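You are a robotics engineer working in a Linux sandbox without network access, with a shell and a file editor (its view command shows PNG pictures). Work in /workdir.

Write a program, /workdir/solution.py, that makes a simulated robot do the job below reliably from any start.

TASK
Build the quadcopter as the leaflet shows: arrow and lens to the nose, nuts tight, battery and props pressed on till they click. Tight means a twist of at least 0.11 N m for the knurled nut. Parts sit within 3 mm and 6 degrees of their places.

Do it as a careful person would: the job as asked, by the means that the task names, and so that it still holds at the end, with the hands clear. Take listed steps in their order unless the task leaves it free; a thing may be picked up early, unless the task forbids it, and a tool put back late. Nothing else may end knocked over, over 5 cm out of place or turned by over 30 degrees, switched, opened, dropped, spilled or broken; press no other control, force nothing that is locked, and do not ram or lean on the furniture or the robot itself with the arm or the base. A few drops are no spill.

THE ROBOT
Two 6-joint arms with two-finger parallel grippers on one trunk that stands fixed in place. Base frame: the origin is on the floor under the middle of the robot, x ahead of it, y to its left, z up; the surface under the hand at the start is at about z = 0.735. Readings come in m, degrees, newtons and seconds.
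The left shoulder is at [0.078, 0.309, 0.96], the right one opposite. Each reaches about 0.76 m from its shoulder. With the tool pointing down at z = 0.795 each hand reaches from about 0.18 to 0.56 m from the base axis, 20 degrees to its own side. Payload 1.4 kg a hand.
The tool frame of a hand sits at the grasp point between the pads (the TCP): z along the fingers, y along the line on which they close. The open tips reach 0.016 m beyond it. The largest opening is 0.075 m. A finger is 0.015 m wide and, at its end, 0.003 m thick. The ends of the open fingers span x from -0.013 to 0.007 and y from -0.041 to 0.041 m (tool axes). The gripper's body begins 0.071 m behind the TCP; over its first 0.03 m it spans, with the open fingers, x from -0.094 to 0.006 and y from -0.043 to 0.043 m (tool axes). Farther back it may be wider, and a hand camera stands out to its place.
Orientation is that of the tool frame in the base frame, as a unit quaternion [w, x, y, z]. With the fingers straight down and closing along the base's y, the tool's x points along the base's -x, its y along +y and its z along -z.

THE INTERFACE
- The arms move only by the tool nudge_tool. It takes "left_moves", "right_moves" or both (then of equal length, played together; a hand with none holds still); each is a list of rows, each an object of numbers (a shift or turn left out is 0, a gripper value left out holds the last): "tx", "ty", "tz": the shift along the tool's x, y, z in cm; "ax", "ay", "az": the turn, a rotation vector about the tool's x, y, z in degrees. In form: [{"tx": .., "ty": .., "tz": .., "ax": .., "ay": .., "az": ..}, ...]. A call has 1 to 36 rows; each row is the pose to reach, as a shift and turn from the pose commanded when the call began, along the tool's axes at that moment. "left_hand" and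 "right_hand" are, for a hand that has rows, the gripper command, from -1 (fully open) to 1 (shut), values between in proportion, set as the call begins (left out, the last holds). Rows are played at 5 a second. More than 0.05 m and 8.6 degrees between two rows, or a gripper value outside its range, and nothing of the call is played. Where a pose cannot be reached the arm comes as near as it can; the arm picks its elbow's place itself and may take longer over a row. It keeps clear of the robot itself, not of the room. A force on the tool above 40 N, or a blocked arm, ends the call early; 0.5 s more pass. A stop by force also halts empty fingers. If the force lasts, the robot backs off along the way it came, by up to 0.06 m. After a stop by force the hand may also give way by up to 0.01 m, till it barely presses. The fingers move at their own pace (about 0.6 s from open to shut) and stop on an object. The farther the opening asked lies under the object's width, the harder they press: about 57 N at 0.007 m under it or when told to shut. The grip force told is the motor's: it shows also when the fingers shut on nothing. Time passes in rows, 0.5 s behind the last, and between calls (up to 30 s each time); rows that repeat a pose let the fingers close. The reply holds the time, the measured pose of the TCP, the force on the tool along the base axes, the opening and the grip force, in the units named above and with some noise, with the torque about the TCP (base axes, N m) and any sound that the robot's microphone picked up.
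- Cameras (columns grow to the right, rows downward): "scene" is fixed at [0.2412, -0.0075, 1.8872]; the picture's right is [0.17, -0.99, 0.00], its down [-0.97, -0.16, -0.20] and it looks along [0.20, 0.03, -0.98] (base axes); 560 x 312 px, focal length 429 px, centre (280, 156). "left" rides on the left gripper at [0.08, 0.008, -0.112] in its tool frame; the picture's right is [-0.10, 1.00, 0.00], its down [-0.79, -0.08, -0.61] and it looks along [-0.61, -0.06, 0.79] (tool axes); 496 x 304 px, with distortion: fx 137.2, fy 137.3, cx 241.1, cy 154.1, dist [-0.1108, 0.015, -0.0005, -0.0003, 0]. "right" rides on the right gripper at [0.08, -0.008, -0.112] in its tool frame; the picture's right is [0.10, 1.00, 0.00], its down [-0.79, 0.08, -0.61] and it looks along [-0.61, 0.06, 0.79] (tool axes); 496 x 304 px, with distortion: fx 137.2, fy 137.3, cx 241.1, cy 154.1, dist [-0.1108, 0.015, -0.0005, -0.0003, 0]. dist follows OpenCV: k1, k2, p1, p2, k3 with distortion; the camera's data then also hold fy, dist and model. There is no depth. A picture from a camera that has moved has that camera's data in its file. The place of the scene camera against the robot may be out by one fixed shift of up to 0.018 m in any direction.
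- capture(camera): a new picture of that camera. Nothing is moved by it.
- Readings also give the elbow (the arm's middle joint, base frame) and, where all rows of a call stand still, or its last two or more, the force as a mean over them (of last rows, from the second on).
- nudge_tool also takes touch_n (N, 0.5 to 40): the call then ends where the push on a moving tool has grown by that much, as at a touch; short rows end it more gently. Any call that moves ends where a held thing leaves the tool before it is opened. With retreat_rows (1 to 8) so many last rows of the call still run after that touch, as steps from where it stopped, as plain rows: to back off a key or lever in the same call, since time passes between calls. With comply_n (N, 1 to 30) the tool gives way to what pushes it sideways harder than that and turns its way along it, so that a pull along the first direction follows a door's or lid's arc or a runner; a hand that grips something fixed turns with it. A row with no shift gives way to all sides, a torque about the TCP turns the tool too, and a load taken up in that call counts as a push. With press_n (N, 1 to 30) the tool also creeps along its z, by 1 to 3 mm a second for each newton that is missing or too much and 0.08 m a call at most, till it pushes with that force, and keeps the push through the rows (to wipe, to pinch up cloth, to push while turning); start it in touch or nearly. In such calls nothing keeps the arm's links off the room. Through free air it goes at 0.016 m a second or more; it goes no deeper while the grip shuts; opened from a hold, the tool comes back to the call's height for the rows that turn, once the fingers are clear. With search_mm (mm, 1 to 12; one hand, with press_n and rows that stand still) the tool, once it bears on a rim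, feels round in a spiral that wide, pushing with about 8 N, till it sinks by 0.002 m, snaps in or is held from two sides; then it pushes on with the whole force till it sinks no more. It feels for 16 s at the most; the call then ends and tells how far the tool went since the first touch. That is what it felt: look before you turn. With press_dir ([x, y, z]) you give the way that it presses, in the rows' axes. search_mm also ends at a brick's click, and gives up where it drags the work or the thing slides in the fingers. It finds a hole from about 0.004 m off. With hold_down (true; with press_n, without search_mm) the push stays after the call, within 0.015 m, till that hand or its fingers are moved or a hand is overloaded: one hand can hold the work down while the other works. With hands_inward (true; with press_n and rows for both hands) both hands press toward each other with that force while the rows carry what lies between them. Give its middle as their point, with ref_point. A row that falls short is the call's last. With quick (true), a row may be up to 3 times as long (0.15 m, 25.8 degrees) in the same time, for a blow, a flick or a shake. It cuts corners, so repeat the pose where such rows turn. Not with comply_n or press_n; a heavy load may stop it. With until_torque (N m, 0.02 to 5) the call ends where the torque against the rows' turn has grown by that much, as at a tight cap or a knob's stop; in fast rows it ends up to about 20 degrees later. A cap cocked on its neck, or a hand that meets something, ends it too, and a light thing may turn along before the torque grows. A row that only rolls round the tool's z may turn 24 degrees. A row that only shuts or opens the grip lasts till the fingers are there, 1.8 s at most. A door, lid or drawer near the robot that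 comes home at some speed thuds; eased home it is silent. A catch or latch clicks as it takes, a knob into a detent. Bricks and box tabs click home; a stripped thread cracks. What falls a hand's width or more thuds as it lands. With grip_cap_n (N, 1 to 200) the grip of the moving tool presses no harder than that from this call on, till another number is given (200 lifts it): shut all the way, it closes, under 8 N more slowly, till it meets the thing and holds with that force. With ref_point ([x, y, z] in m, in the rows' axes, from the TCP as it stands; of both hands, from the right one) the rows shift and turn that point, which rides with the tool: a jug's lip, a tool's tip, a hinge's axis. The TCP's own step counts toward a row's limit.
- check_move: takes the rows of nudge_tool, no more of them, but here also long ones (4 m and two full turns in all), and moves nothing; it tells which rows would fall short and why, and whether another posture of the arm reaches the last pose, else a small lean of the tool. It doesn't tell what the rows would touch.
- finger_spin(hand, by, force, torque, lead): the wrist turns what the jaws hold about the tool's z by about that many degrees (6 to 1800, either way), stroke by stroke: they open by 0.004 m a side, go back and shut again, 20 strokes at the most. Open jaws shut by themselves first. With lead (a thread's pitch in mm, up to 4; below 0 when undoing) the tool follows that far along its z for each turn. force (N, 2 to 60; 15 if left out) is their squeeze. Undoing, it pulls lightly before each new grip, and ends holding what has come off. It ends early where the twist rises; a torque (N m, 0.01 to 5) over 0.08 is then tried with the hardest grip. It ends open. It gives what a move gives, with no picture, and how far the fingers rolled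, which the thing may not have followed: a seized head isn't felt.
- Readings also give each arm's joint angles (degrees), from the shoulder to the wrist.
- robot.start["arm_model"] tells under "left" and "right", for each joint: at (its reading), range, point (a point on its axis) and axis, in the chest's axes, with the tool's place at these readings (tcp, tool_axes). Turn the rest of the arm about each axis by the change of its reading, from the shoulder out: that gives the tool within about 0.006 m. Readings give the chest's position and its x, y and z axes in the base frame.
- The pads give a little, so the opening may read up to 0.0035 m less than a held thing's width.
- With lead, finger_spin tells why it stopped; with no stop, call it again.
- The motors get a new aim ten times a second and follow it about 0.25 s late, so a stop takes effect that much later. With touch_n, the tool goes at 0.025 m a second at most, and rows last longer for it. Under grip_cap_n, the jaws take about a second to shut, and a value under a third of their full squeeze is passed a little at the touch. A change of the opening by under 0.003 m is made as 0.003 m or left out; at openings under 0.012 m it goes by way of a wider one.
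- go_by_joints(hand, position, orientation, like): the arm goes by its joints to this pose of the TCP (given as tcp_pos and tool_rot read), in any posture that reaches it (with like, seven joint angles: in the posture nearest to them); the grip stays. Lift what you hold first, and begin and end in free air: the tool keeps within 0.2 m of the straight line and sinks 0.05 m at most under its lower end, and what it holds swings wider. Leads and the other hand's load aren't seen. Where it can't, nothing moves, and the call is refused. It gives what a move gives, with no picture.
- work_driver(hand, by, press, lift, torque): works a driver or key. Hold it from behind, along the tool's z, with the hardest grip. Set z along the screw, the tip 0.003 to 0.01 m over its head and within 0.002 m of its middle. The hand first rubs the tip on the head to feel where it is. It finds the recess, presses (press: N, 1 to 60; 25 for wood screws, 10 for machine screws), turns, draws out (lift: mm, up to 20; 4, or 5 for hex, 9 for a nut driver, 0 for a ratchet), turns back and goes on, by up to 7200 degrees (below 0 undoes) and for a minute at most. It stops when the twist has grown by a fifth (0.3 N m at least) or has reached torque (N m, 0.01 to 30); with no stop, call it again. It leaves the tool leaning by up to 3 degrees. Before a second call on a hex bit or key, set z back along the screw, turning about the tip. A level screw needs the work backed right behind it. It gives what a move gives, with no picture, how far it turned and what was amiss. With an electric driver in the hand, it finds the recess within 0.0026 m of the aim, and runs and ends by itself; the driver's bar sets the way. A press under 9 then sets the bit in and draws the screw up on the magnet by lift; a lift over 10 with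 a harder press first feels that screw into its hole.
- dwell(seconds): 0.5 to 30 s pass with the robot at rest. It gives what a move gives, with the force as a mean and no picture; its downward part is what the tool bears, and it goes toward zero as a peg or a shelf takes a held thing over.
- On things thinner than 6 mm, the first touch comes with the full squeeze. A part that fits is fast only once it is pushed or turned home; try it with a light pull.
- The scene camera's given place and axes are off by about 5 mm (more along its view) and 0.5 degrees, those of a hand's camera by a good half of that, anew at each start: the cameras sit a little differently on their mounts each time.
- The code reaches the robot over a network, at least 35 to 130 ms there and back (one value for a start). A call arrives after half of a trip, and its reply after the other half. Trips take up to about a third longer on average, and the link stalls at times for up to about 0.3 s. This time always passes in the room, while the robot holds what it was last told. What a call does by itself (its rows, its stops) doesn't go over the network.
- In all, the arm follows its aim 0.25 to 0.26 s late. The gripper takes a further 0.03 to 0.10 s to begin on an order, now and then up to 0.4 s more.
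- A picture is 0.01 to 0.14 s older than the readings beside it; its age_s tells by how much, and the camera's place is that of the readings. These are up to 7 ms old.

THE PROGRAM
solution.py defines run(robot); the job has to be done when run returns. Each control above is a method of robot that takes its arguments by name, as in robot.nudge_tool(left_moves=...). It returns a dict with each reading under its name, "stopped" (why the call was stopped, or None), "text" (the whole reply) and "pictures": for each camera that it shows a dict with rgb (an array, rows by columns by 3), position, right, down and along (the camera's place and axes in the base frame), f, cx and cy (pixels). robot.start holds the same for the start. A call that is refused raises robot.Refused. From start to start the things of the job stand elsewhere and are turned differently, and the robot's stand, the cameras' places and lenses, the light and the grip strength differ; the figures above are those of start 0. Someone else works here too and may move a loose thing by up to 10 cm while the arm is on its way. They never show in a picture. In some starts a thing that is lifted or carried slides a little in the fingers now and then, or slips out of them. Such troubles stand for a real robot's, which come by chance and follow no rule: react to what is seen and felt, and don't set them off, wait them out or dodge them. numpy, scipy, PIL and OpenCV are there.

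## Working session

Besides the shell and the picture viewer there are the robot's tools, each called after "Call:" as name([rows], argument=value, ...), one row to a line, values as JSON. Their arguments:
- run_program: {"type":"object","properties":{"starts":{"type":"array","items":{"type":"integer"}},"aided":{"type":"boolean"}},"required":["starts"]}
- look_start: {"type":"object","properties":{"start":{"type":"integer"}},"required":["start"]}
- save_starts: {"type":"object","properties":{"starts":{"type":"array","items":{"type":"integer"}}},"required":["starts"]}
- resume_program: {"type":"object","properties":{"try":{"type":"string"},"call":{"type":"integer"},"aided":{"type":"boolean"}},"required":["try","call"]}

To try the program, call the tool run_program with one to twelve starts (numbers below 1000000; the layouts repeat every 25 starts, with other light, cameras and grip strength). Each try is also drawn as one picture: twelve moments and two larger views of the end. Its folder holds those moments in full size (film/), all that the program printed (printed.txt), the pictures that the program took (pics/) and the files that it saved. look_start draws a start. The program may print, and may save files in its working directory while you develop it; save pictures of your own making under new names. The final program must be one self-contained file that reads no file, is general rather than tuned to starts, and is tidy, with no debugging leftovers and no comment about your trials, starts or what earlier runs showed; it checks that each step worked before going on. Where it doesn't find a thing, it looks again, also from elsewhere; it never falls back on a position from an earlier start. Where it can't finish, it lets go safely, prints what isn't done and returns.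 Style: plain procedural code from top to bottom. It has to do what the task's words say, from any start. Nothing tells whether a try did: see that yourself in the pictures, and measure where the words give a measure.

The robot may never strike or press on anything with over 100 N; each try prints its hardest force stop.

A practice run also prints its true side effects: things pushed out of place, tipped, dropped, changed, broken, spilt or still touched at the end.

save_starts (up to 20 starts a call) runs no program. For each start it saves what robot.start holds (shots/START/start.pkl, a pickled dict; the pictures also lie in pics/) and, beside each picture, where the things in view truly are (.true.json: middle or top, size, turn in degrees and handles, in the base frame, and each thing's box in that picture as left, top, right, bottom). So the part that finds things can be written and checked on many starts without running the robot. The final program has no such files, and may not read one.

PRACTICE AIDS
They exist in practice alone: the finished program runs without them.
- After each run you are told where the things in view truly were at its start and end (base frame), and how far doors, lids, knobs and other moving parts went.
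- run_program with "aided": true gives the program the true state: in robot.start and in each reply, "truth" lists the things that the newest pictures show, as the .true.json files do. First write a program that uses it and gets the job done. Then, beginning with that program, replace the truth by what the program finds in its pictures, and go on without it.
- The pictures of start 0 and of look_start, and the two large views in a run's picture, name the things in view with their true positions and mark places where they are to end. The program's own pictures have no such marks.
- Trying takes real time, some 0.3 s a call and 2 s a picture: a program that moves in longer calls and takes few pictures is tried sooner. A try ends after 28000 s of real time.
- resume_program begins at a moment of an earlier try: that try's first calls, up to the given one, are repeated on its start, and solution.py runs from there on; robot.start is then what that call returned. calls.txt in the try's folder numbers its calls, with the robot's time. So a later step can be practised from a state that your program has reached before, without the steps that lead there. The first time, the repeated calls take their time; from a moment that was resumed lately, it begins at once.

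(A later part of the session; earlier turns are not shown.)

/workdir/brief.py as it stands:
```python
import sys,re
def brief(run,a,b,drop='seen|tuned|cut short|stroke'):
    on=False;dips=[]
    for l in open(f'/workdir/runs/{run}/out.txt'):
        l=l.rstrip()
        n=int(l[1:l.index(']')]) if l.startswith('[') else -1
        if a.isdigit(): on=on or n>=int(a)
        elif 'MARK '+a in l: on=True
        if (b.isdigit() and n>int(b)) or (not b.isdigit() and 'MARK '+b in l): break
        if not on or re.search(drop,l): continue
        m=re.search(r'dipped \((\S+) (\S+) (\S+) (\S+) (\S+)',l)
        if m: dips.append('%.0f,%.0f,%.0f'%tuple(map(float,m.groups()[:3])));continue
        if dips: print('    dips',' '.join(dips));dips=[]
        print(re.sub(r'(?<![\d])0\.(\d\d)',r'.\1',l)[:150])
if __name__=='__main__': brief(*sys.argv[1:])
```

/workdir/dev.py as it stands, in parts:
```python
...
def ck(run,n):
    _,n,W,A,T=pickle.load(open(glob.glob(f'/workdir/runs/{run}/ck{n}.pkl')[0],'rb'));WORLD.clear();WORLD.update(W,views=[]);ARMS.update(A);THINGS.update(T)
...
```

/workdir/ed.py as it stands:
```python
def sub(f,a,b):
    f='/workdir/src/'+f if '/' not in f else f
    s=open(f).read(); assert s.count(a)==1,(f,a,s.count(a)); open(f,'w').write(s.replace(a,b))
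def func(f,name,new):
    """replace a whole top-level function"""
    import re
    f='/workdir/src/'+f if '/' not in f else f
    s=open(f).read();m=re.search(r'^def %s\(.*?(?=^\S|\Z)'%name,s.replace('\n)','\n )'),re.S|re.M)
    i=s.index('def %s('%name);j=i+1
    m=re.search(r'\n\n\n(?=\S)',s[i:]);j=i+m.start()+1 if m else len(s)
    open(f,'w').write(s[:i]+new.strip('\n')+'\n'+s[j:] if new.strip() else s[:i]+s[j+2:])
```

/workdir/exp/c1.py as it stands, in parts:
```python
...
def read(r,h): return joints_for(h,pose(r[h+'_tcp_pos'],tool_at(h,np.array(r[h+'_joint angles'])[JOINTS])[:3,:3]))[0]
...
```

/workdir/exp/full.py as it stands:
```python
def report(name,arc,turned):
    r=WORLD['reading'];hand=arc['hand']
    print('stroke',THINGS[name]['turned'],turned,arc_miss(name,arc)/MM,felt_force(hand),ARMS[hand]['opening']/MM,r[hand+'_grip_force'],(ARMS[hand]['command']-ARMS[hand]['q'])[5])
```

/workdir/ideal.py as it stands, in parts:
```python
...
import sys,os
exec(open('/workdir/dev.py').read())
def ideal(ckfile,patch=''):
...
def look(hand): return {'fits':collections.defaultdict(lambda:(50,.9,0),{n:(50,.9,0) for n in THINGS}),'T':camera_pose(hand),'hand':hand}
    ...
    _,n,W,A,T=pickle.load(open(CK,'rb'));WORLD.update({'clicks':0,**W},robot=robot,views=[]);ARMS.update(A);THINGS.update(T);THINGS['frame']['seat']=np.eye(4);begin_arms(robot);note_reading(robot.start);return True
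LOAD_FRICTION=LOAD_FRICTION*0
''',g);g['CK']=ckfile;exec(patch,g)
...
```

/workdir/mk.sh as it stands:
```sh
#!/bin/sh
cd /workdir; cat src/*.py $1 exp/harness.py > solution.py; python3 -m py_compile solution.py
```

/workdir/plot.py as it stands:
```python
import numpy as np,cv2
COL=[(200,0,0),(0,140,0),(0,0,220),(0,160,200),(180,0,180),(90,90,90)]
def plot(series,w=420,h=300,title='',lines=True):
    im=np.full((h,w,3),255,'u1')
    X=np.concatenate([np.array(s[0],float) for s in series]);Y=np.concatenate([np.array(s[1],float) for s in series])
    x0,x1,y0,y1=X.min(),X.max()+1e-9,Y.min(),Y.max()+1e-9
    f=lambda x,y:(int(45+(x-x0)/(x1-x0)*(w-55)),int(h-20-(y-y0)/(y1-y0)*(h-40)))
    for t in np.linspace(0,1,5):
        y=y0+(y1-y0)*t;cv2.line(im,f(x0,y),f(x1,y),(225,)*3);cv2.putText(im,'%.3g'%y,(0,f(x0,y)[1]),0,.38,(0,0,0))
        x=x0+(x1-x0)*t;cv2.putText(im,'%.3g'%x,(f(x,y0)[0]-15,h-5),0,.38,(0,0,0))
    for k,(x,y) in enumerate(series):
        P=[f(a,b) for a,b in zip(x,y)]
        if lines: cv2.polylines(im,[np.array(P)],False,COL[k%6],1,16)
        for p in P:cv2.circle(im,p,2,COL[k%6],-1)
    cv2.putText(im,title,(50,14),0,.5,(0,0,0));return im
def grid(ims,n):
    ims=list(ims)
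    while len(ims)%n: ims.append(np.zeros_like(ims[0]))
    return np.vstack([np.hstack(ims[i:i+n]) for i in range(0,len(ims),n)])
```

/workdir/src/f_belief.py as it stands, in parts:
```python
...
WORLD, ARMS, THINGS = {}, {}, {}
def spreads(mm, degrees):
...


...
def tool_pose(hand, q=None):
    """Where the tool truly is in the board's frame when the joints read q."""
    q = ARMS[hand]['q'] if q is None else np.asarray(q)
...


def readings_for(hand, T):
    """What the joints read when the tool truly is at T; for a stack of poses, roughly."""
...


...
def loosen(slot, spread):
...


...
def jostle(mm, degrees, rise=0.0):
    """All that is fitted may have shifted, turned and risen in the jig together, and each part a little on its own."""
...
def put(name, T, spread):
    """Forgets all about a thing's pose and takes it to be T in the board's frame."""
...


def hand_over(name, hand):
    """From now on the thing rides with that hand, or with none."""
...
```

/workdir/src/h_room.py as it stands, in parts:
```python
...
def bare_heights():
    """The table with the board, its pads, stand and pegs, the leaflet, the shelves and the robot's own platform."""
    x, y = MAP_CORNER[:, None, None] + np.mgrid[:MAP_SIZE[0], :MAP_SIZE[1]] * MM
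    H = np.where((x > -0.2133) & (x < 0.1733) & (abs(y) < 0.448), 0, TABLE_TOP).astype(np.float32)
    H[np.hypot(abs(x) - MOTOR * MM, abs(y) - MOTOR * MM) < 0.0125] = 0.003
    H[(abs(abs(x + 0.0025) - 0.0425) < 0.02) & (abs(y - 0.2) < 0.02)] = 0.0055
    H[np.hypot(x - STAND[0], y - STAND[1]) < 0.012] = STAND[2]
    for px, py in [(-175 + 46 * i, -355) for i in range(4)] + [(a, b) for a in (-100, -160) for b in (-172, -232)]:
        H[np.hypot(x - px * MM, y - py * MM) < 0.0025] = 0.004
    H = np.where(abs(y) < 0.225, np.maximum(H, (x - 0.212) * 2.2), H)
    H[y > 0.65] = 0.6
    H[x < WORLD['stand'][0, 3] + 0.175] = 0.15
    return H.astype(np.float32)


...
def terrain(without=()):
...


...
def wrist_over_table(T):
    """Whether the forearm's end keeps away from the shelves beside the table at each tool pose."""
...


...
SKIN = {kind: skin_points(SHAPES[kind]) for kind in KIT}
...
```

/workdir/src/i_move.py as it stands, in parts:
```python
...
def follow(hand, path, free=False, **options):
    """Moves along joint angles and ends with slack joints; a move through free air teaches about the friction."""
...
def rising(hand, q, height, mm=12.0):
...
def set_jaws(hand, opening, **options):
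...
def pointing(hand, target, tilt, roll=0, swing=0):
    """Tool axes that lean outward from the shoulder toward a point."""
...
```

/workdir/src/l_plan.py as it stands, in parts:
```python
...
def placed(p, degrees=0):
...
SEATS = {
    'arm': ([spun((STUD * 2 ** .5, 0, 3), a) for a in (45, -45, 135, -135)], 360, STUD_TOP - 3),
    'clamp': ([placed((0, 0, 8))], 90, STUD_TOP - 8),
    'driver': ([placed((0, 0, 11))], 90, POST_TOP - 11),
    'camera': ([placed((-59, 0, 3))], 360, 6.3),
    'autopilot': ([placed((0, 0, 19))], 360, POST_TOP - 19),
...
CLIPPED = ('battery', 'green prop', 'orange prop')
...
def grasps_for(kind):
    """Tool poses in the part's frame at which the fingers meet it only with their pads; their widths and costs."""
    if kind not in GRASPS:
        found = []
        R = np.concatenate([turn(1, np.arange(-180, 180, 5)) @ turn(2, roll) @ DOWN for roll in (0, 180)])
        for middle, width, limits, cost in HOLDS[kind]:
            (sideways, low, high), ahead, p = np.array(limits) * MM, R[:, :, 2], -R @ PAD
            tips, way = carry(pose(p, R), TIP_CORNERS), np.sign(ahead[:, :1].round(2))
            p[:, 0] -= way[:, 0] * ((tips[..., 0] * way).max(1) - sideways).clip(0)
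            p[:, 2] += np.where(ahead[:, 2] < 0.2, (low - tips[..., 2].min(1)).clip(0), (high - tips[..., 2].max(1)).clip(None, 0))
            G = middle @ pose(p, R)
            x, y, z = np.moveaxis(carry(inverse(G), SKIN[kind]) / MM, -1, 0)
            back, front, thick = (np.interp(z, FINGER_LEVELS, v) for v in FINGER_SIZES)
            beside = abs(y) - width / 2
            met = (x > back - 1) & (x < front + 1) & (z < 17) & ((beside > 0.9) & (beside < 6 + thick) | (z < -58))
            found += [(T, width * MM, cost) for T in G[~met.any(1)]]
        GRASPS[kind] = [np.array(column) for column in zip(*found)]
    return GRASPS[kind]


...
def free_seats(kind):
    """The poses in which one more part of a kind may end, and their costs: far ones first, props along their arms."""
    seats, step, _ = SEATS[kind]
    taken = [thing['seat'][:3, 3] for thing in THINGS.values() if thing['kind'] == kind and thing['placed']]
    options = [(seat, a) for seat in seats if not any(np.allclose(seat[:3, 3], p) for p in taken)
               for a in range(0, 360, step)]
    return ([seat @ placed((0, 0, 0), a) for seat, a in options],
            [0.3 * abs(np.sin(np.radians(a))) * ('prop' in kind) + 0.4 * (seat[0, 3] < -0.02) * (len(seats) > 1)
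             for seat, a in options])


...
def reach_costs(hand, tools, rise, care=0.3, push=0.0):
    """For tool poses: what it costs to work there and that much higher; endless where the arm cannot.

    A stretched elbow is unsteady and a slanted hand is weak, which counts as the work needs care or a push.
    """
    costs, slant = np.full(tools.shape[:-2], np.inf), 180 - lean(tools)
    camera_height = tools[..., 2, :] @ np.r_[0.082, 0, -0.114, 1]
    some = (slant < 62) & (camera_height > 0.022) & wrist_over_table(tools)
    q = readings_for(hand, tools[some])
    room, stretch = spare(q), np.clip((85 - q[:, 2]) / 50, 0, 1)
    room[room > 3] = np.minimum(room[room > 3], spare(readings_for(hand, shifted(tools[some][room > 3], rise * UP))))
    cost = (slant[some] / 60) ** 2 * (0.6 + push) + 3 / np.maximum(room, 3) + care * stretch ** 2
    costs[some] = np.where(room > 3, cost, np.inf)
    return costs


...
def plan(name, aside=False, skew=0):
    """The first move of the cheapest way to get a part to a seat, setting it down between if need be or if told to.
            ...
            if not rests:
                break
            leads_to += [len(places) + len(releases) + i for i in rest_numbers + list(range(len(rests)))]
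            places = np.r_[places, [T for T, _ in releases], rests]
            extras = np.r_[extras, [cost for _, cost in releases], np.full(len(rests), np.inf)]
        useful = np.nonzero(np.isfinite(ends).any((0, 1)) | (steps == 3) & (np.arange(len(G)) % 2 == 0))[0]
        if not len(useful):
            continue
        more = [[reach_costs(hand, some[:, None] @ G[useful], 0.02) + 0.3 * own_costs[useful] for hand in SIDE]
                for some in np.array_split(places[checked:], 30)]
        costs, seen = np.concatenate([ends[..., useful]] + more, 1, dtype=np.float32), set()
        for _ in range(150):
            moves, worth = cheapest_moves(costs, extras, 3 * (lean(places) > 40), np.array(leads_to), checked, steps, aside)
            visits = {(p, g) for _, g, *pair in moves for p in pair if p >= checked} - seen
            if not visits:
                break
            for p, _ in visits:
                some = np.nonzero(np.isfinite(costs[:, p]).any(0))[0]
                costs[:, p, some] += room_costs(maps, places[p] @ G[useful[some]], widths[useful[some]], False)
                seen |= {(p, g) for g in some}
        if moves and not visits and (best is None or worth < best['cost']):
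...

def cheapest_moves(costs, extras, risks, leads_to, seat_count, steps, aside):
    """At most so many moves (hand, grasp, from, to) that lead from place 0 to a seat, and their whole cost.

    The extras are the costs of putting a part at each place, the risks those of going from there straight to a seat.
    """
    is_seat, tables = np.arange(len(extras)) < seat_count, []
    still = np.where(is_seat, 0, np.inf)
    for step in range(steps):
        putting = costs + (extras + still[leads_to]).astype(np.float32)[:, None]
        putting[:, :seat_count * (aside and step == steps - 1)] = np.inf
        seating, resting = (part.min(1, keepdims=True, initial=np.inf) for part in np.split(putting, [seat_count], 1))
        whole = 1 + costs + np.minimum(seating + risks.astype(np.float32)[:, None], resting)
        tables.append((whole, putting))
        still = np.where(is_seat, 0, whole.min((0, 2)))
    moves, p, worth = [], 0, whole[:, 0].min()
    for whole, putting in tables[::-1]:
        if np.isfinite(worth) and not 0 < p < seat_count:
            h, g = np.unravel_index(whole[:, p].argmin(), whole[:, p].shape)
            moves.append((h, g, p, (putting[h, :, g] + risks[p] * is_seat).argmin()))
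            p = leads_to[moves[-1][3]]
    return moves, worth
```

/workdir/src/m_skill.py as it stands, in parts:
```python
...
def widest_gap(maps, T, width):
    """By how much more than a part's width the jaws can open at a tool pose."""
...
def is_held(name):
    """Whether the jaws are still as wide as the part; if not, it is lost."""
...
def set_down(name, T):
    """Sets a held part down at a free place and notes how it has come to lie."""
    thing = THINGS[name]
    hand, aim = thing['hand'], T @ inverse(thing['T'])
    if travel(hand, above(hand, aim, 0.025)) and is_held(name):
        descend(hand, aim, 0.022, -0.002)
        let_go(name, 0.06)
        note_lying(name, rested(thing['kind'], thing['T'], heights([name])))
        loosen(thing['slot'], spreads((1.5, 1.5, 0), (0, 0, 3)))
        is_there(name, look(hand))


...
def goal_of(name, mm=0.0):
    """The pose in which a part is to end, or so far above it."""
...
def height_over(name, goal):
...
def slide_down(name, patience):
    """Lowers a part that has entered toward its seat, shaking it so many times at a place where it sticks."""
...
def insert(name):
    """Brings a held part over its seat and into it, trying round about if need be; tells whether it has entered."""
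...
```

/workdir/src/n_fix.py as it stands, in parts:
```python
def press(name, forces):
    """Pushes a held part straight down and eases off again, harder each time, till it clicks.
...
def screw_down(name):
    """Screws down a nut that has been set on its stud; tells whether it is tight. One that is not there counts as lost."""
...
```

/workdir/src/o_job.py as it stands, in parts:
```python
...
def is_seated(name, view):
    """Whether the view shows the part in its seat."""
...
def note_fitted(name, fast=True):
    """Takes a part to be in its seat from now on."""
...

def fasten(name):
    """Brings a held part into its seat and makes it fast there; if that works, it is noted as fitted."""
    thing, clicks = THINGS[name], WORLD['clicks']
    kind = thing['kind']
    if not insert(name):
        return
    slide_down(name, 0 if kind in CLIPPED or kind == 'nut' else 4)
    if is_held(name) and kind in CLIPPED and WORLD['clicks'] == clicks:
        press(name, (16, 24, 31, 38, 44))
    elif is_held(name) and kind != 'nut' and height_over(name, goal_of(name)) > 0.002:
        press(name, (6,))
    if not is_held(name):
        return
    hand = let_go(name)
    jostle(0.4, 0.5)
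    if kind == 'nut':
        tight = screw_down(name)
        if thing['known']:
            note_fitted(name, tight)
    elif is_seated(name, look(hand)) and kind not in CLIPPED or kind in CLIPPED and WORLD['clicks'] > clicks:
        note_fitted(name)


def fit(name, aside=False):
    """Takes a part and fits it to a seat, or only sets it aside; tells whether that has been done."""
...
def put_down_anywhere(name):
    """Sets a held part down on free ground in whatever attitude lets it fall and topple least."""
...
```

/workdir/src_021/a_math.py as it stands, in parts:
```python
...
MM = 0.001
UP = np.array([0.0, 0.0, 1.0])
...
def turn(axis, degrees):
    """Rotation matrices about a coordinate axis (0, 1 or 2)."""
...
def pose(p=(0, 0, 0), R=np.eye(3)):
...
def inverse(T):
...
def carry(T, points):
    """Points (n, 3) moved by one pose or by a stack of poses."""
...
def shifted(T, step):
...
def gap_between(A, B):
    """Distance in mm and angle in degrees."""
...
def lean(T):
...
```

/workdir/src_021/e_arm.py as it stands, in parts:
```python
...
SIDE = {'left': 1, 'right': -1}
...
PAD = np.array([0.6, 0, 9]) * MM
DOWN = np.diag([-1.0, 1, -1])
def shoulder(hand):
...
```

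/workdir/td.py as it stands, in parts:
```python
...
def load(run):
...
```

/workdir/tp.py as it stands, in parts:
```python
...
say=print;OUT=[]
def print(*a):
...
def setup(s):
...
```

```bash
cd /workdir && cat > /tmp/v6.py <<'EOF'
__name__='x'
exec(open('tp.py').read())
setup('21');say(inverse(WORLD['stand'])[:3,3],{h:ARMS[h]['errors'][:6] for h in ARMS})
for hand,xy in (('left',(95,95)),('right',(95,-95))):
  hub=np.r_[xy,35.7]*MM
  say(hand,np.linalg.norm((hub-carry(WORLD['stand'],shoulder(hand)[None])[0])[:2]))
  for tilt in (45,50,55,60,65,70):
    row=[]
    for swing,roll in ((0,0),(15,0),(-15,0),(0,15),(0,30)):
        R=pointing(hand,hub,tilt,roll,swing);T=pose(hub-R@PAD,R)
        q=readings_for(hand,T);X=tool_pose(hand,q)
        row.append('%.0f/%.0fmm'%(q[2],gap_between(X,T)[0]))
    R=pointing(hand,hub,tilt);T=pose(hub-R@PAD,R)
    say(tilt,row,readings_for(hand,T),'cam',(T[2]@np.r_[0.082, 0, -0.114, 1]*1e3).round())
say(json.load(open('shots/21/pics/000_scene.png.json')) if 0 else '')
s=pickle.load(open('shots/21/start.pkl','rb'));say([(j['range']) for j in s['arm_model']['left']['joints']] if 'joints' in s['arm_model']['left'] else s['arm_model']['left'].keys())
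EOF
python3 /tmp/v6.py; python3 -c "
import pickle
MS=pickle.load(open('/workdir/MS.pkl','rb'));print({k:tuple(round(float(x),3) for x in v[:2]) for k,v in (MS.items() if isinstance(MS,dict) else enumerate(MS))})"
```

```text
[ 0.63 -0.07  0.75] {'left': array([ 0.87,  0.34, -0.79, -1.43,  1.  , -0.13]), 'right': array([-1.75, -0.08, -0.75,  0.48, -2.73,  1.7 ])}
left 0.7240047954005518
45 ['15/44mm', '15/49mm', '15/49mm', '15/43mm', '15/40mm'] [21.92 86.48 14.61 35.93 88.79  0.29] cam 65.0
50 ['15/26mm', '15/31mm', '15/31mm', '15/25mm', '15/22mm'] [21.92 87.78 14.61 29.6  88.8   0.3 ] cam 52.0
55 ['15/9mm', '15/15mm', '15/15mm', '15/8mm', '15/6mm'] [21.93 89.33 14.61 23.01 88.82  0.32] cam 40.0
60 ['32/0mm', '15/0mm', '15/0mm', '33/0mm', '35/0mm'] [21.93 82.79 31.7   7.44 88.84  0.33] cam 27.0
65 ['45/0mm', '39/0mm', '39/0mm', '46/0mm', '47/0mm'] [21.94 78.14 45.42 -6.65 88.86  0.34] cam 14.0
70 ['53/0mm', '48/0mm', '48/0mm', '53/0mm', '54/0mm'] [ 21.94  76.61  53.22 -17.93  88.88   0.34] cam 1.0
right 0.6766960953269726
45 ['27/0mm', '15/2mm', '15/2mm', '29/0mm', '34/0mm'] [12.7  79.66 27.29 28.28 92.85 -1.62] cam 65.0
50 ['48/0mm', '43/0mm', '43/0mm', '48/0mm', '50/0mm'] [12.7  71.12 47.74 11.41 92.85 -1.62] cam 52.0
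55 ['59/0mm', '55/0mm', '55/0mm', '59/0mm', '61/0mm'] [12.71 67.38 58.94 -1.03 92.86 -1.61] cam 40.0
60 ['67/0mm', '64/0mm', '64/0mm', '67/0mm', '68/0mm'] [ 12.71  65.46  67.01 -12.15  92.87  -1.6 ] cam 27.0
65 ['73/0mm', '70/0mm', '70/0mm', '73/0mm', '74/0mm'] [ 12.71  64.79  73.09 -22.53  92.88  -1.6 ] cam 14.0
70 ['78/0mm', '75/0mm', '75/0mm', '78/0mm', '78/0mm'] [ 12.71  65.12  77.62 -32.37  92.89  -1.6 ] cam 1.0

dict_keys(['at', 'range', 'point', 'axis', 'slides', 'tcp', 'tool_axes'])
{0: (0.525, -0.02), 1: (0.525, -0.02), 15: (0.525, -0.02), 2: (0.475, -0.07), 5: (0.475, -0.07), 18: (0.475, -0.07), 3: (0.575, 0.08), 4: (0.575, 0.03), 6: (0.525, -0.07), 12: (0.525, -0.07), 13: (0.525, -0.07), 19: (0.525, -0.07), 7: (0.475, -0.12), 10: (0.475, -0.12), 8: (0.575, -0.07), 23: (0.575, -0.07), 9: (0.575, -0.02), 14: (0.575, -0.02), 17: (0.575, -0.02), 11: (0.475, -0.02), 24: (0.475, -0.02), 16: (0.475, 0.03), 20: (0.625, -0.02), 21: (0.625, -0.07), 22: (0.475, 0.08)}
```

```bash
cd /workdir && cat > /tmp/e6.py <<'EOF'
exec(open('/workdir/ed.py').read())
sub('h_room.py','''    H[y > 0.65] = 0.6
''','''    H[x < -0.27] = -0.1
    H[y > 0.65] = 0.6
''')
sub('l_plan.py','''    camera_height = tools[..., 2, :] @ np.r_[0.082, 0, -0.114, 1]
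    some = (slant < 62) & (camera_height > 0.022) & wrist_over_table(tools)
''','''    camera = tools @ np.r_[0.082, 0, -0.114, 1]
    some = (slant < 63.5) & ((camera[..., 2] > 0.019) | (camera[..., 0] < -0.29)) & wrist_over_table(tools)
''')
sub('l_plan.py','''turn(1, np.arange(-180, 180, 5)) @''','''turn(1, np.r_[-180:180:5, -62.5, 62.5]) @''')
sub('l_plan.py','''    return ([seat @ placed((0, 0, 0), a) for seat, a in options],
            [0.3 * abs(np.sin(np.radians(a))) * ('prop' in kind) + 0.4 * (seat[0, 3] < -0.02) * (len(seats) > 1)
             for seat, a in options])''','''    near = np.array([seat[0, 3] < max(other[0, 3] for other, _ in options) - 0.02 for seat, _ in options])
    costs = 0.3 * abs(np.sin(np.radians([a for _, a in options]))) + 15 * near if 'prop' in kind else 0.4 * near
    return [seat @ placed((0, 0, 0), a) for seat, a in options], costs''')
EOF
python3 /tmp/e6.py; (timeout 570 python3 tp.py 21 3  > /tmp/o1.txt 2>&1 & timeout 570 python3 tp.py 9 8 > /tmp/o2.txt 2>&1; wait); cat /tmp/o1.txt /tmp/o2.txt | sed 's/ s .*bat/ s bat/'
```

```text
21 [ 0.62 -0.07] 38 s bat:5.9R55>55 gre1:9.3R31>30_ gre1:7.5L62>62 ora1:5.3R50>50 gre2:3.9R44>45_ gre2:1.6R15>15 ora2:3.0R30>30
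3 [0.57 0.08] 84 s bat:2.5L30>30 gre1:3.8L40>40 ora1:5.4R50>50 gre2:5.4R5>59_ gre2:1.7R20>20 ora2:2.6R5>5_ ora2:1.3L10>10
9 [ 0.56 -0.02] 45 s bat:3.0R35>35 gre1:6.1R25>25_ gre1:4.5L45>45 ora1:3.9R40>40 gre2:5.7R10>9_ gre2:3.4L45>45_ gre2:1.3R10>10 ora2:4.9R5>59_ ora2:1.4L15>15
8 [ 0.55 -0.07] 88 s bat:2.9R35>35 gre1:5.9R0>0_ gre1:4.8L50>50 ora1:6.7R36>41_ ora1:3.6R40>40 gre2:3.4R46>45_ gre2:1.2R5>5 ora2:5.5R11>9_ ora2:3.7L50>40_ ora2:1.6L15>15
```

```bash
cd /workdir && python3 brief.py 021_start104 935 956 | cut -c1-140; cat > /tmp/v7.py <<'EOF'
__name__='x'
exec(open('tp.py').read())
for s in ('4','9','21'):
    setup(s)
    for n,t in THINGS.items():
        if 'prop' not in n and n!='frame':
            k=t['kind'];i=int(n[-1])-1 if n[-1].isdigit() else 0;t.update(seat=SEATS[k][0][i],T=SEATS[k][0][i],placed=True)
    for name in ('green prop 1','orange prop 1'):
      for a,tilt in ((0,0),(50,0),(110,0),(0,8)):
        T0=THINGS[name]['T'];THINGS[name]['T']=shifted(SEATS[name[:-2]][0][0]@pose(R=turn(2,a)@turn(0,tilt)),.003*UP);m=plan(name)
        say(s,name,a,tilt,m and (m['hand'],m['steps'],round(float(m['cost']),1),m['seat'] is not None and m['seat'][:2,3],round(180-lean(m['to']@m['grasp']))));THINGS[name]['T']=T0
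EOF
timeout 560 python3 /tmp/v7.py
```

```text
    dips 0,-0,1 0,-0,1
[941] green prop 2 has slid in the fingers
    dips -2,-0,-1 -2,-0,-3
[946] TEXT stopped in row 5 (left hand): the held thing left the tool; the commanded pose is now the measured one
[947]    down (.83 -.95 3.7 -.23 -.33 .05) (-.60 .11 .29)
[947] green prop 2 is not between the fingers
[951] NOPLAN green prop 2 None
[955] NOPLAN green prop 2 None
[956] MARK end t=2040 real=5090
4 green prop 1 0 0 ('left', 1, 4.4, array([0.1 , 0.09]), 45)
4 green prop 1 50 0 ('left', 2, 6.3, False, 45)
4 green prop 1 110 0 ('left', 1, 4.2, array([0.1 , 0.09]), 45)
4 green prop 1 0 8 ('left', 2, 6.3, False, 50)
4 orange prop 1 0 0 ('right', 2, 7.2, False, 50)
4 orange prop 1 50 0 ('right', 1, 5.1, array([ 0.1 , -0.09]), 50)
4 orange prop 1 110 0 ('right', 1, 5.5, array([ 0.1 , -0.09]), 50)
4 orange prop 1 0 8 ('right', 2, 7.1, False, 40)
9 green prop 1 0 0 ('left', 2, 6.7, False, 45)
9 green prop 1 50 0 ('left', 2, 6.7, False, 50)
9 green prop 1 110 0 ('left', 1, 4.6, array([0.1 , 0.09]), 45)
9 green prop 1 0 8 ('left', 2, 6.9, False, 55)
9 orange prop 1 0 0 ('right', 1, 4.3, array([ 0.1 , -0.09]), 45)
9 orange prop 1 50 0 ('right', 1, 4.0, array([ 0.1 , -0.09]), 40)
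9 orange prop 1 110 0 ('right', 1, 4.3, array([ 0.1 , -0.09]), 45)
9 orange prop 1 0 8 ('right', 1, 4.1, array([ 0.1 , -0.09]), 40)
21 green prop 1 0 0 ('left', 3, 11.9, False, 62)
21 green prop 1 50 0 ('left', 3, 12.5, False, 62)
21 green prop 1 110 0 ('left', 1, 7.7, array([0.1 , 0.09]), 62)
21 green prop 1 0 8 None
21 orange prop 1 0 0 ('right', 2, 7.6, False, 50)
21 orange prop 1 50 0 ('right', 1, 5.4, array([ 0.1 , -0.09]), 50)
21 orange prop 1 110 0 ('right', 2, 7.7, False, 50)
21 orange prop 1 0 8 ('right', 2, 7.5, False, 45)
```

```bash
cd /workdir && cat > /tmp/e7.py <<'EOF'
exec(open('/workdir/ed.py').read())
func('m_skill.py','let_go','''
def let_go(name, hand, rise=0.05):
    """Opens the jaws and goes straight up."""
    thing = THINGS[name]
    set_jaws(hand, thing['width'] + widest_gap(terrain(), tool_pose(hand), thing['width']))
    hand_over(name, None)
    loosen(thing['slot'], spreads(1, 1.5))
    follow(hand, rising(hand, ARMS[hand]['q'], rise, 8))
''')
sub('m_skill.py',"let_go(name, 0.06)","let_go(name, hand, 0.06)")
func('o_job.py','fasten','''
def fasten(name):
    """Brings a held part into its seat and makes it fast there; if that works, it is noted as fitted."""
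    thing, clicks = THINGS[name], WORLD['clicks']
    kind, hand = thing['kind'], thing['hand']
    if insert(name):
        slide_down(name, 0 if kind in CLIPPED or kind == 'nut' else 4)
        if is_held(name) and kind in CLIPPED and WORLD['clicks'] == clicks:
            press(name, (16, 24, 31, 38, 44))
        elif is_held(name) and kind != 'nut' and height_over(name, goal_of(name)) > 0.002:
            press(name, (6,))
    elif thing['hand'] or gap_between(thing['T'], goal_of(name, SEATS[kind][2]))[0] > 12:
        return
    if not is_held(name):
        put(name, goal_of(name, 2), spreads((1, 1, 2), (2, 2, 6)))
    let_go(name, hand)
    jostle(0.4, 0.5)
    if kind == 'nut':
        tight = screw_down(name)
        if thing['known']:
            note_fitted(name, tight)
    elif is_seated(name, look(hand)) and kind not in CLIPPED or kind in CLIPPED and WORLD['clicks'] > clicks:
        note_fitted(name)
''')
EOF
python3 /tmp/e7.py; ./mk.sh exp/full.py; sed -i "s/return reply(heard='snap' if .*$/return reply(heard='snap' if k.get('quick') and len(rows)>=10 and len(rows)<=12 and 'left_hand' not in k and 'right_hand' not in k else None)/" ideal.py; timeout 550 python3 ideal.py runs/021_start107/ck419.pkl > /tmp/o1.txt 2>&1; grep -vE "stroke|back|down|tuned|seen|dipped" /tmp/o1.txt | cut -c1-150 | head -60
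```

```text
[0] MARK nut 1 t=885 real=0
[0] PLAN nut 1 right False 2503 5.9 12.0 3.8 3.8
[6] lifted (50 0.90 0) (0.00 0.00 0.00 0.00 0.00 0.00) 15.0 (0.22 0.10)
[10] PLAN nut 1 left False 2 3.3 16.5 40 37
[18] lifted (50 0.90 0) (0.00 0.00 0.00 0.00 0.00 0.00) 15.0 (0.99 0.01)
[23] PLAN nut 1 right (29 -29) 1 1.3 16.5 20 20.0
[31] lifted (50 0.90 0) (0.00 0.00 0.00 0.00 0.00 0.00) 15.0 (1.0 0.00)
[32] over (50 0.90 0) (50 0.90 0) (-0.31 0.04 25 0.00 -0.00 -0.00) (18.4 41 81 39 91 7.0)
[40] round right 220 10.0 (-0.01 0.00 1.0) (50 0.90 0) (19.8 53 65 66 81 -107)
[57] cut short: torque
[59]   resists? 8.0 0.00 (-0.00 -0.29 -0.16 -0.03 0.00 0.00) (0.00 0.00 0.00) (0.00 0.00 0.00)
[62] cut short: torque
[64]   resists? 8.0 0.00 (0.00 -0.29 -0.16 -0.03 0.00 -0.00) (0.00 0.00 0.00) (0.00 0.00 0.00)
[67] cut short: torque
[69]   resists? 8.0 0.00 (-0.00 -0.29 -0.16 -0.03 0.00 -0.00) (0.00 0.00 0.00) (0.00 0.00 0.00)
[72] cut short: torque
[74]   resists? 8.0 0.00 (-0.00 -0.29 -0.16 -0.03 0.00 0.00) (0.00 0.00 0.00) (0.00 0.00 0.00)
[77] cut short: torque
[79]   resists? 8.0 0.00 (-0.00 -0.29 -0.16 -0.03 0.00 0.00) (0.00 0.00 0.00) (0.00 0.00 0.00)
[82] cut short: torque
[84]   resists? 8.0 0.00 (0.00 -0.29 -0.16 -0.03 0.00 0.00) (0.00 0.00 0.00) (0.00 0.00 0.00)
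[87] cut short: torque
[89]   resists? 8.0 0.00 (-0.00 -0.29 -0.16 -0.03 0.00 -0.00) (0.00 0.00 0.00) (0.00 0.00 0.00)
[92] cut short: torque
[94]   resists? 8.0 0.00 (-0.00 -0.29 -0.16 -0.03 0.00 -0.00) (0.00 0.00 0.00) (0.00 0.00 0.00)
[97] cut short: torque
[99]   resists? 8.0 0.00 (-0.00 -0.29 -0.16 -0.03 0.00 -0.00) (0.00 0.00 0.00) (0.00 0.00 0.00)
[102] cut short: torque
[104]   resists? 8.0 0.00 (0.00 -0.29 -0.16 -0.03 0.00 0.00) (0.00 0.00 0.00) (0.00 0.00 0.00)
[107] cut short: torque
[109]   resists? 8.0 0.00 (0.00 -0.29 -0.16 -0.03 0.00 0.00) (0.00 0.00 0.00) (0.00 0.00 0.00)
[112] cut short: torque
[114]   resists? 8.0 0.00 (0.00 -0.29 -0.16 -0.03 0.00 0.00) (0.00 0.00 0.00) (0.00 0.00 0.00)
[117] cut short: torque
[119]   resists? 8.0 0.00 (0.00 -0.29 -0.16 -0.03 0.00 0.00) (0.00 0.00 0.00) (0.00 0.00 0.00)
[122] cut short: torque
[124]   resists? 8.0 0.00 (0.00 -0.29 -0.16 -0.03 0.00 0.00) (0.00 0.00 0.00) (0.00 0.00 0.00)
[127] cut short: torque
[129]   resists? 8.0 0.00 (0.00 -0.29 -0.16 -0.03 0.00 -0.00) (0.00 0.00 0.00) (0.00 0.00 0.00)
[132] cut short: torque
[134]   resists? 8.0 0.00 (-0.00 -0.29 -0.16 -0.03 0.00 -0.00) (0.00 0.00 0.00) (0.00 0.00 0.00)
[137] cut short: torque
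[139]   resists? 8.0 0.00 (0.00 -0.29 -0.16 -0.03 -0.00 0.00) (0.00 0.00 0.00) (0.00 0.00 0.00)
[142] cut short: torque
[144]   resists? 8.0 0.00 (0.00 -0.29 -0.16 -0.03 0.00 -0.00) (0.00 0.00 0.00) (0.00 0.00 0.00)
[147] cut short: torque
[149]   resists? 8.0 0.00 (-0.00 -0.29 -0.16 -0.03 0.00 -0.00) (0.00 0.00 0.00) (0.00 0.00 0.00)
[152] cut short: torque
[154]   resists? 8.0 0.00 (-0.00 -0.29 -0.16 -0.03 0.00 -0.00) (0.00 0.00 0.00) (0.00 0.00 0.00)
[157] cut short: torque
[159]   resists? 8.0 0.00 (0.00 -0.29 -0.16 -0.03 0.00 0.00) (0.00 0.00 0.00) (0.00 0.00 0.00)
[162] cut short: torque
[164]   resists? 8.0 0.00 (-0.00 -0.29 -0.16 -0.03 0.00 -0.00) (0.00 0.00 0.00) (0.00 0.00 0.00)
[167] cut short: torque
[169]   resists? 8.0 0.00 (0.00 -0.29 -0.16 -0.03 0.00 0.00) (0.00 0.00 0.00) (0.00 0.00 0.00)
[172] cut short: torque
[174]   resists? 8.0 0.00 (0.00 -0.29 -0.16 -0.03 0.00 0.00) (0.00 0.00 0.00) (0.00 0.00 0.00)
[177] cut short: torque
[179]   resists? 8.0 0.00 (0.00 -0.29 -0.16 -0.03 0.00 0.00) (0.00 0.00 0.00) (0.00 0.00 0.00)
[182] cut short: torque
```

```bash
cd /workdir && sed -i "s/^LOAD_FRICTION=LOAD_FRICTION\*0/LOAD_FRICTION=LOAD_FRICTION*0\n_rs=resists\ndef resists(*a): return _rs(*a) or True/" ideal.py; (timeout 550 python3 ideal.py runs/021_start107/ck632.pkl > /tmp/o1.txt 2>&1; grep -vE "stroke|back|down|tuned|seen|dipped|lifted|over" /tmp/o1.txt | cut -c1-130 | head -40); cat > /tmp/v8.py <<'EOF'
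exec(open('/workdir/dev.py').read())
def set_down(name,T):
    tool=T@inverse(THINGS[name]['T']);h=THINGS[name]['hand'];print(name,T[:3,3]*1e3,'lean',round(lean(T)),'tilt',round(180-lean(tool)),readings_for(h,tool),'fall',carry(T,SKIN[THINGS[name]['kind']])[:,2].min()*1e3)
ck('021_start102',455);WORLD.pop('bare',0)
for name in ('nut 3','green prop 1','battery'):
  for a in (0,66,120):
    T0=THINGS[name]['T'];THINGS[name].update(hand='left',width=.016,T=pose(PAD)@pose(R=turn(1,a)@DOWN)@pose((0,0,-.008)));t=time.time();put_down_anywhere(name);THINGS[name].update(hand=None,T=T0)
print(time.time()-t)
EOF
python3 /tmp/v8.py
```

```text
[0] MARK nut 4 t=1494 real=0
[0] PLAN nut 4 right (-29 -29) 1 1.2 16.5 5.1 5.1
[15] round right 230 0.00 (-0.00 -0.02 1.00) (50 0.90 0) (26 37 96 49 90 -110)
[32] cut short: torque
[34]   resists? 8.0 0.00 (0.00 -0.29 -0.16 -0.03 0.00 0.00) (0.00 0.00 0.00) (0.00 0.00 0.00)
[38] cut short: torque
[40]   resists? 8.0 0.00 (-0.00 -0.29 -0.16 -0.03 0.00 -0.00) (0.00 0.00 0.00) (0.00 0.00 0.00)
[43] MARK battery t=1637 real=10
[43] PLAN battery right (0.00 0.00) 1 1.5 32 9.9 10.0
[55]   pressed 16 16 (0.03 -0.03 -1.5 -0.00 0.00 -0.00) (0.00 0.00 0.00) 15.0
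[58] MARK green prop 1 t=1676 real=12
[58] PLAN green prop 1 right (95 95) 1 2.8 14.4 35 35
[70]   pressed 16 16 (-1.1 -0.58 -0.67 -0.22 0.46 -0.00) (0.00 0.00 0.00) 15.0
[73] MARK orange prop 1 t=1716 real=16
[73] PLAN orange prop 1 right False 3 6.2 20.0 11.0 9.0
[84] PLAN orange prop 1 left False 2 4.4 14.4 40 36
[96] PLAN orange prop 1 right (95 -95) 1 2.1 14.4 10.0 10.0
[109]   pressed 16 16 (-1.3 -0.43 -0.51 -0.16 0.52 -0.00) (0.00 0.00 0.00) 15.0
[112] MARK green prop 2 t=1825 real=98
[112] PLAN green prop 2 right False 2 3.5 14.4 28 46
[124] PLAN green prop 2 right (-95 -95) 1 1.2 14.4 5.0 5.1
[136]   pressed 16 16 (-1.8 -0.56 -0.07 -0.22 0.75 -0.00) (0.00 0.00 0.00) 15.0
[139] MARK orange prop 2 t=1899 real=116
[139] PLAN orange prop 2 right False 3 5.6 20.0 30 24
[150] PLAN orange prop 2 left False 2 3.4 14.4 50 40
[162] PLAN orange prop 2 left (-95 95) 1 1.3 14.4 10.0 10.2
[174]   pressed 16 16 (-0.94 1.1 -0.02 0.44 0.40 0.01) (0.00 0.00 0.00) 15.0
[177] MARK end t=2012 real=159
[179] The quadcopter is built.
[179] real 160 s cpu 125 s

nut 3 [10.8  79.73  0.37] lean 3 tilt 3 [ 39.43  64.1   55.37  58.51  90.53 -98.74] fall -1.463672932855431e-15
nut 3 [-25.76 -82.     2.03] lean 14 tilt 52 [ 55.08  58.22  80.54  -5.58 115.55  21.97] fall -0.055131175910839644
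nut 3 [-30.76 -79.83   7.5 ] lean 68 tilt 52 [ 55.08  58.13  80.54  -5.5  115.54  21.97] fall -0.27165790068455453
green prop 1 [-50.78 120.68   0.18] lean 2 tilt 2 [ 36.22  62.81  58.41  60.68  91.49 -12.51] fall -0.00579215208690038
green prop 1 [-51.35 117.6   30.3 ] lean 35 tilt 35 [ 31.1   32.67 112.91   1.37  82.72   6.05] fall -0.07742799995547056
green prop 1 [-30.24  82.39  59.76] lean 76 tilt 44 [ 38.14  31.71 113.43  -9.04  89.43 -14.97] fall -0.32357013051533684
battery [ -9.5  119.26   2.9 ] lean 5 tilt 5 [ 35.19  61.27  59.85  55.04  89.07 -45.41] fall -0.1233709202274032
battery [ 12.66 118.54  14.78] lean 25 tilt 43 [ 35.87  41.32 105.08  -2.81 115.14  38.65] fall 1.734723475976807e-15
battery [  8.25 101.32  34.98] lean 77 tilt 43 [ 34.74  39.49 105.22  -6.51  97.63   3.07] fall 6.938893903907228e-15
0.21881508827209473
```

```bash
cd /workdir && cat > /tmp/e8.py <<'EOF'
exec(open('/workdir/ed.py').read())
func('l_plan.py','cheapest_moves','''
def cheapest_moves(costs, extras, risks, leads_to, seat_count, steps, aside):
    """At most so many moves (hand, grasp, from, to) that lead from place 0 to a seat, and their whole cost.

    The extras are the costs of putting a part at each place, the risks those of going from there straight to a seat.
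    """
    is_seat, tables = np.arange(len(extras)) < seat_count, []
    still = np.where(is_seat, 0, np.inf)
    for step in range(steps):
        last = step == steps - 1
        onward = np.where(is_seat & (aside and last), np.inf, extras + still[leads_to]).astype(np.float32)
        seating, resting = (part.min(1, initial=np.inf) for part in np.split(costs + onward[:, None], [seat_count], 1))
        tables.append((onward, seating, resting))
        if not last:
            least = [(costs + putting[:, None]).min((0, 2)) for putting in (seating, resting)]
            still = np.where(is_seat, 0, 1 + np.minimum(least[0] + risks, least[1]))
    moves, p, worth = [], 0, None
    for onward, seating, resting in tables[::-1]:
        whole = 1 + costs[:, p] + np.minimum(seating + risks[p], resting)
        worth = worth or whole.min()
        if np.isfinite(worth) and not 0 < p < seat_count:
            h, g = np.unravel_index(whole.argmin(), whole.shape)
            moves.append((h, g, p, (costs[h, :, g] + onward + risks[p] * is_seat).argmin()))
            p = leads_to[moves[-1][3]]
    return moves, worth
''')
sub('l_plan.py','''        more = [[reach_costs(hand, some[:, None] @ G[useful], 0.02) + 0.3 * own_costs[useful] for hand in SIDE]
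                for some in np.array_split(places[checked:], 30)]
        costs, seen = np.concatenate([ends[..., useful]] + more, 1, dtype=np.float32), set()
''','''        costs, seen = np.zeros((2, len(places), len(useful)), np.float32), set()
        costs[:, :checked] = ends[..., useful]
        for some in np.array_split(np.arange(checked, len(places)), 100):
            costs[:, some] = [reach_costs(hand, places[some, None] @ G[useful], 0.02) + 0.3 * own_costs[useful]
                              for hand in SIDE]
''')
EOF
python3 /tmp/e8.py;python3 /tmp/m.py; ./mk.sh exp/full.py
```

```text
load 122 109
setup 122 112
arm 1 1 1 s 198 150
nut 2 None 26 s 272 206
orange prop 1 2 8 s 272 206
green prop 2 2 10 s 272 206
```

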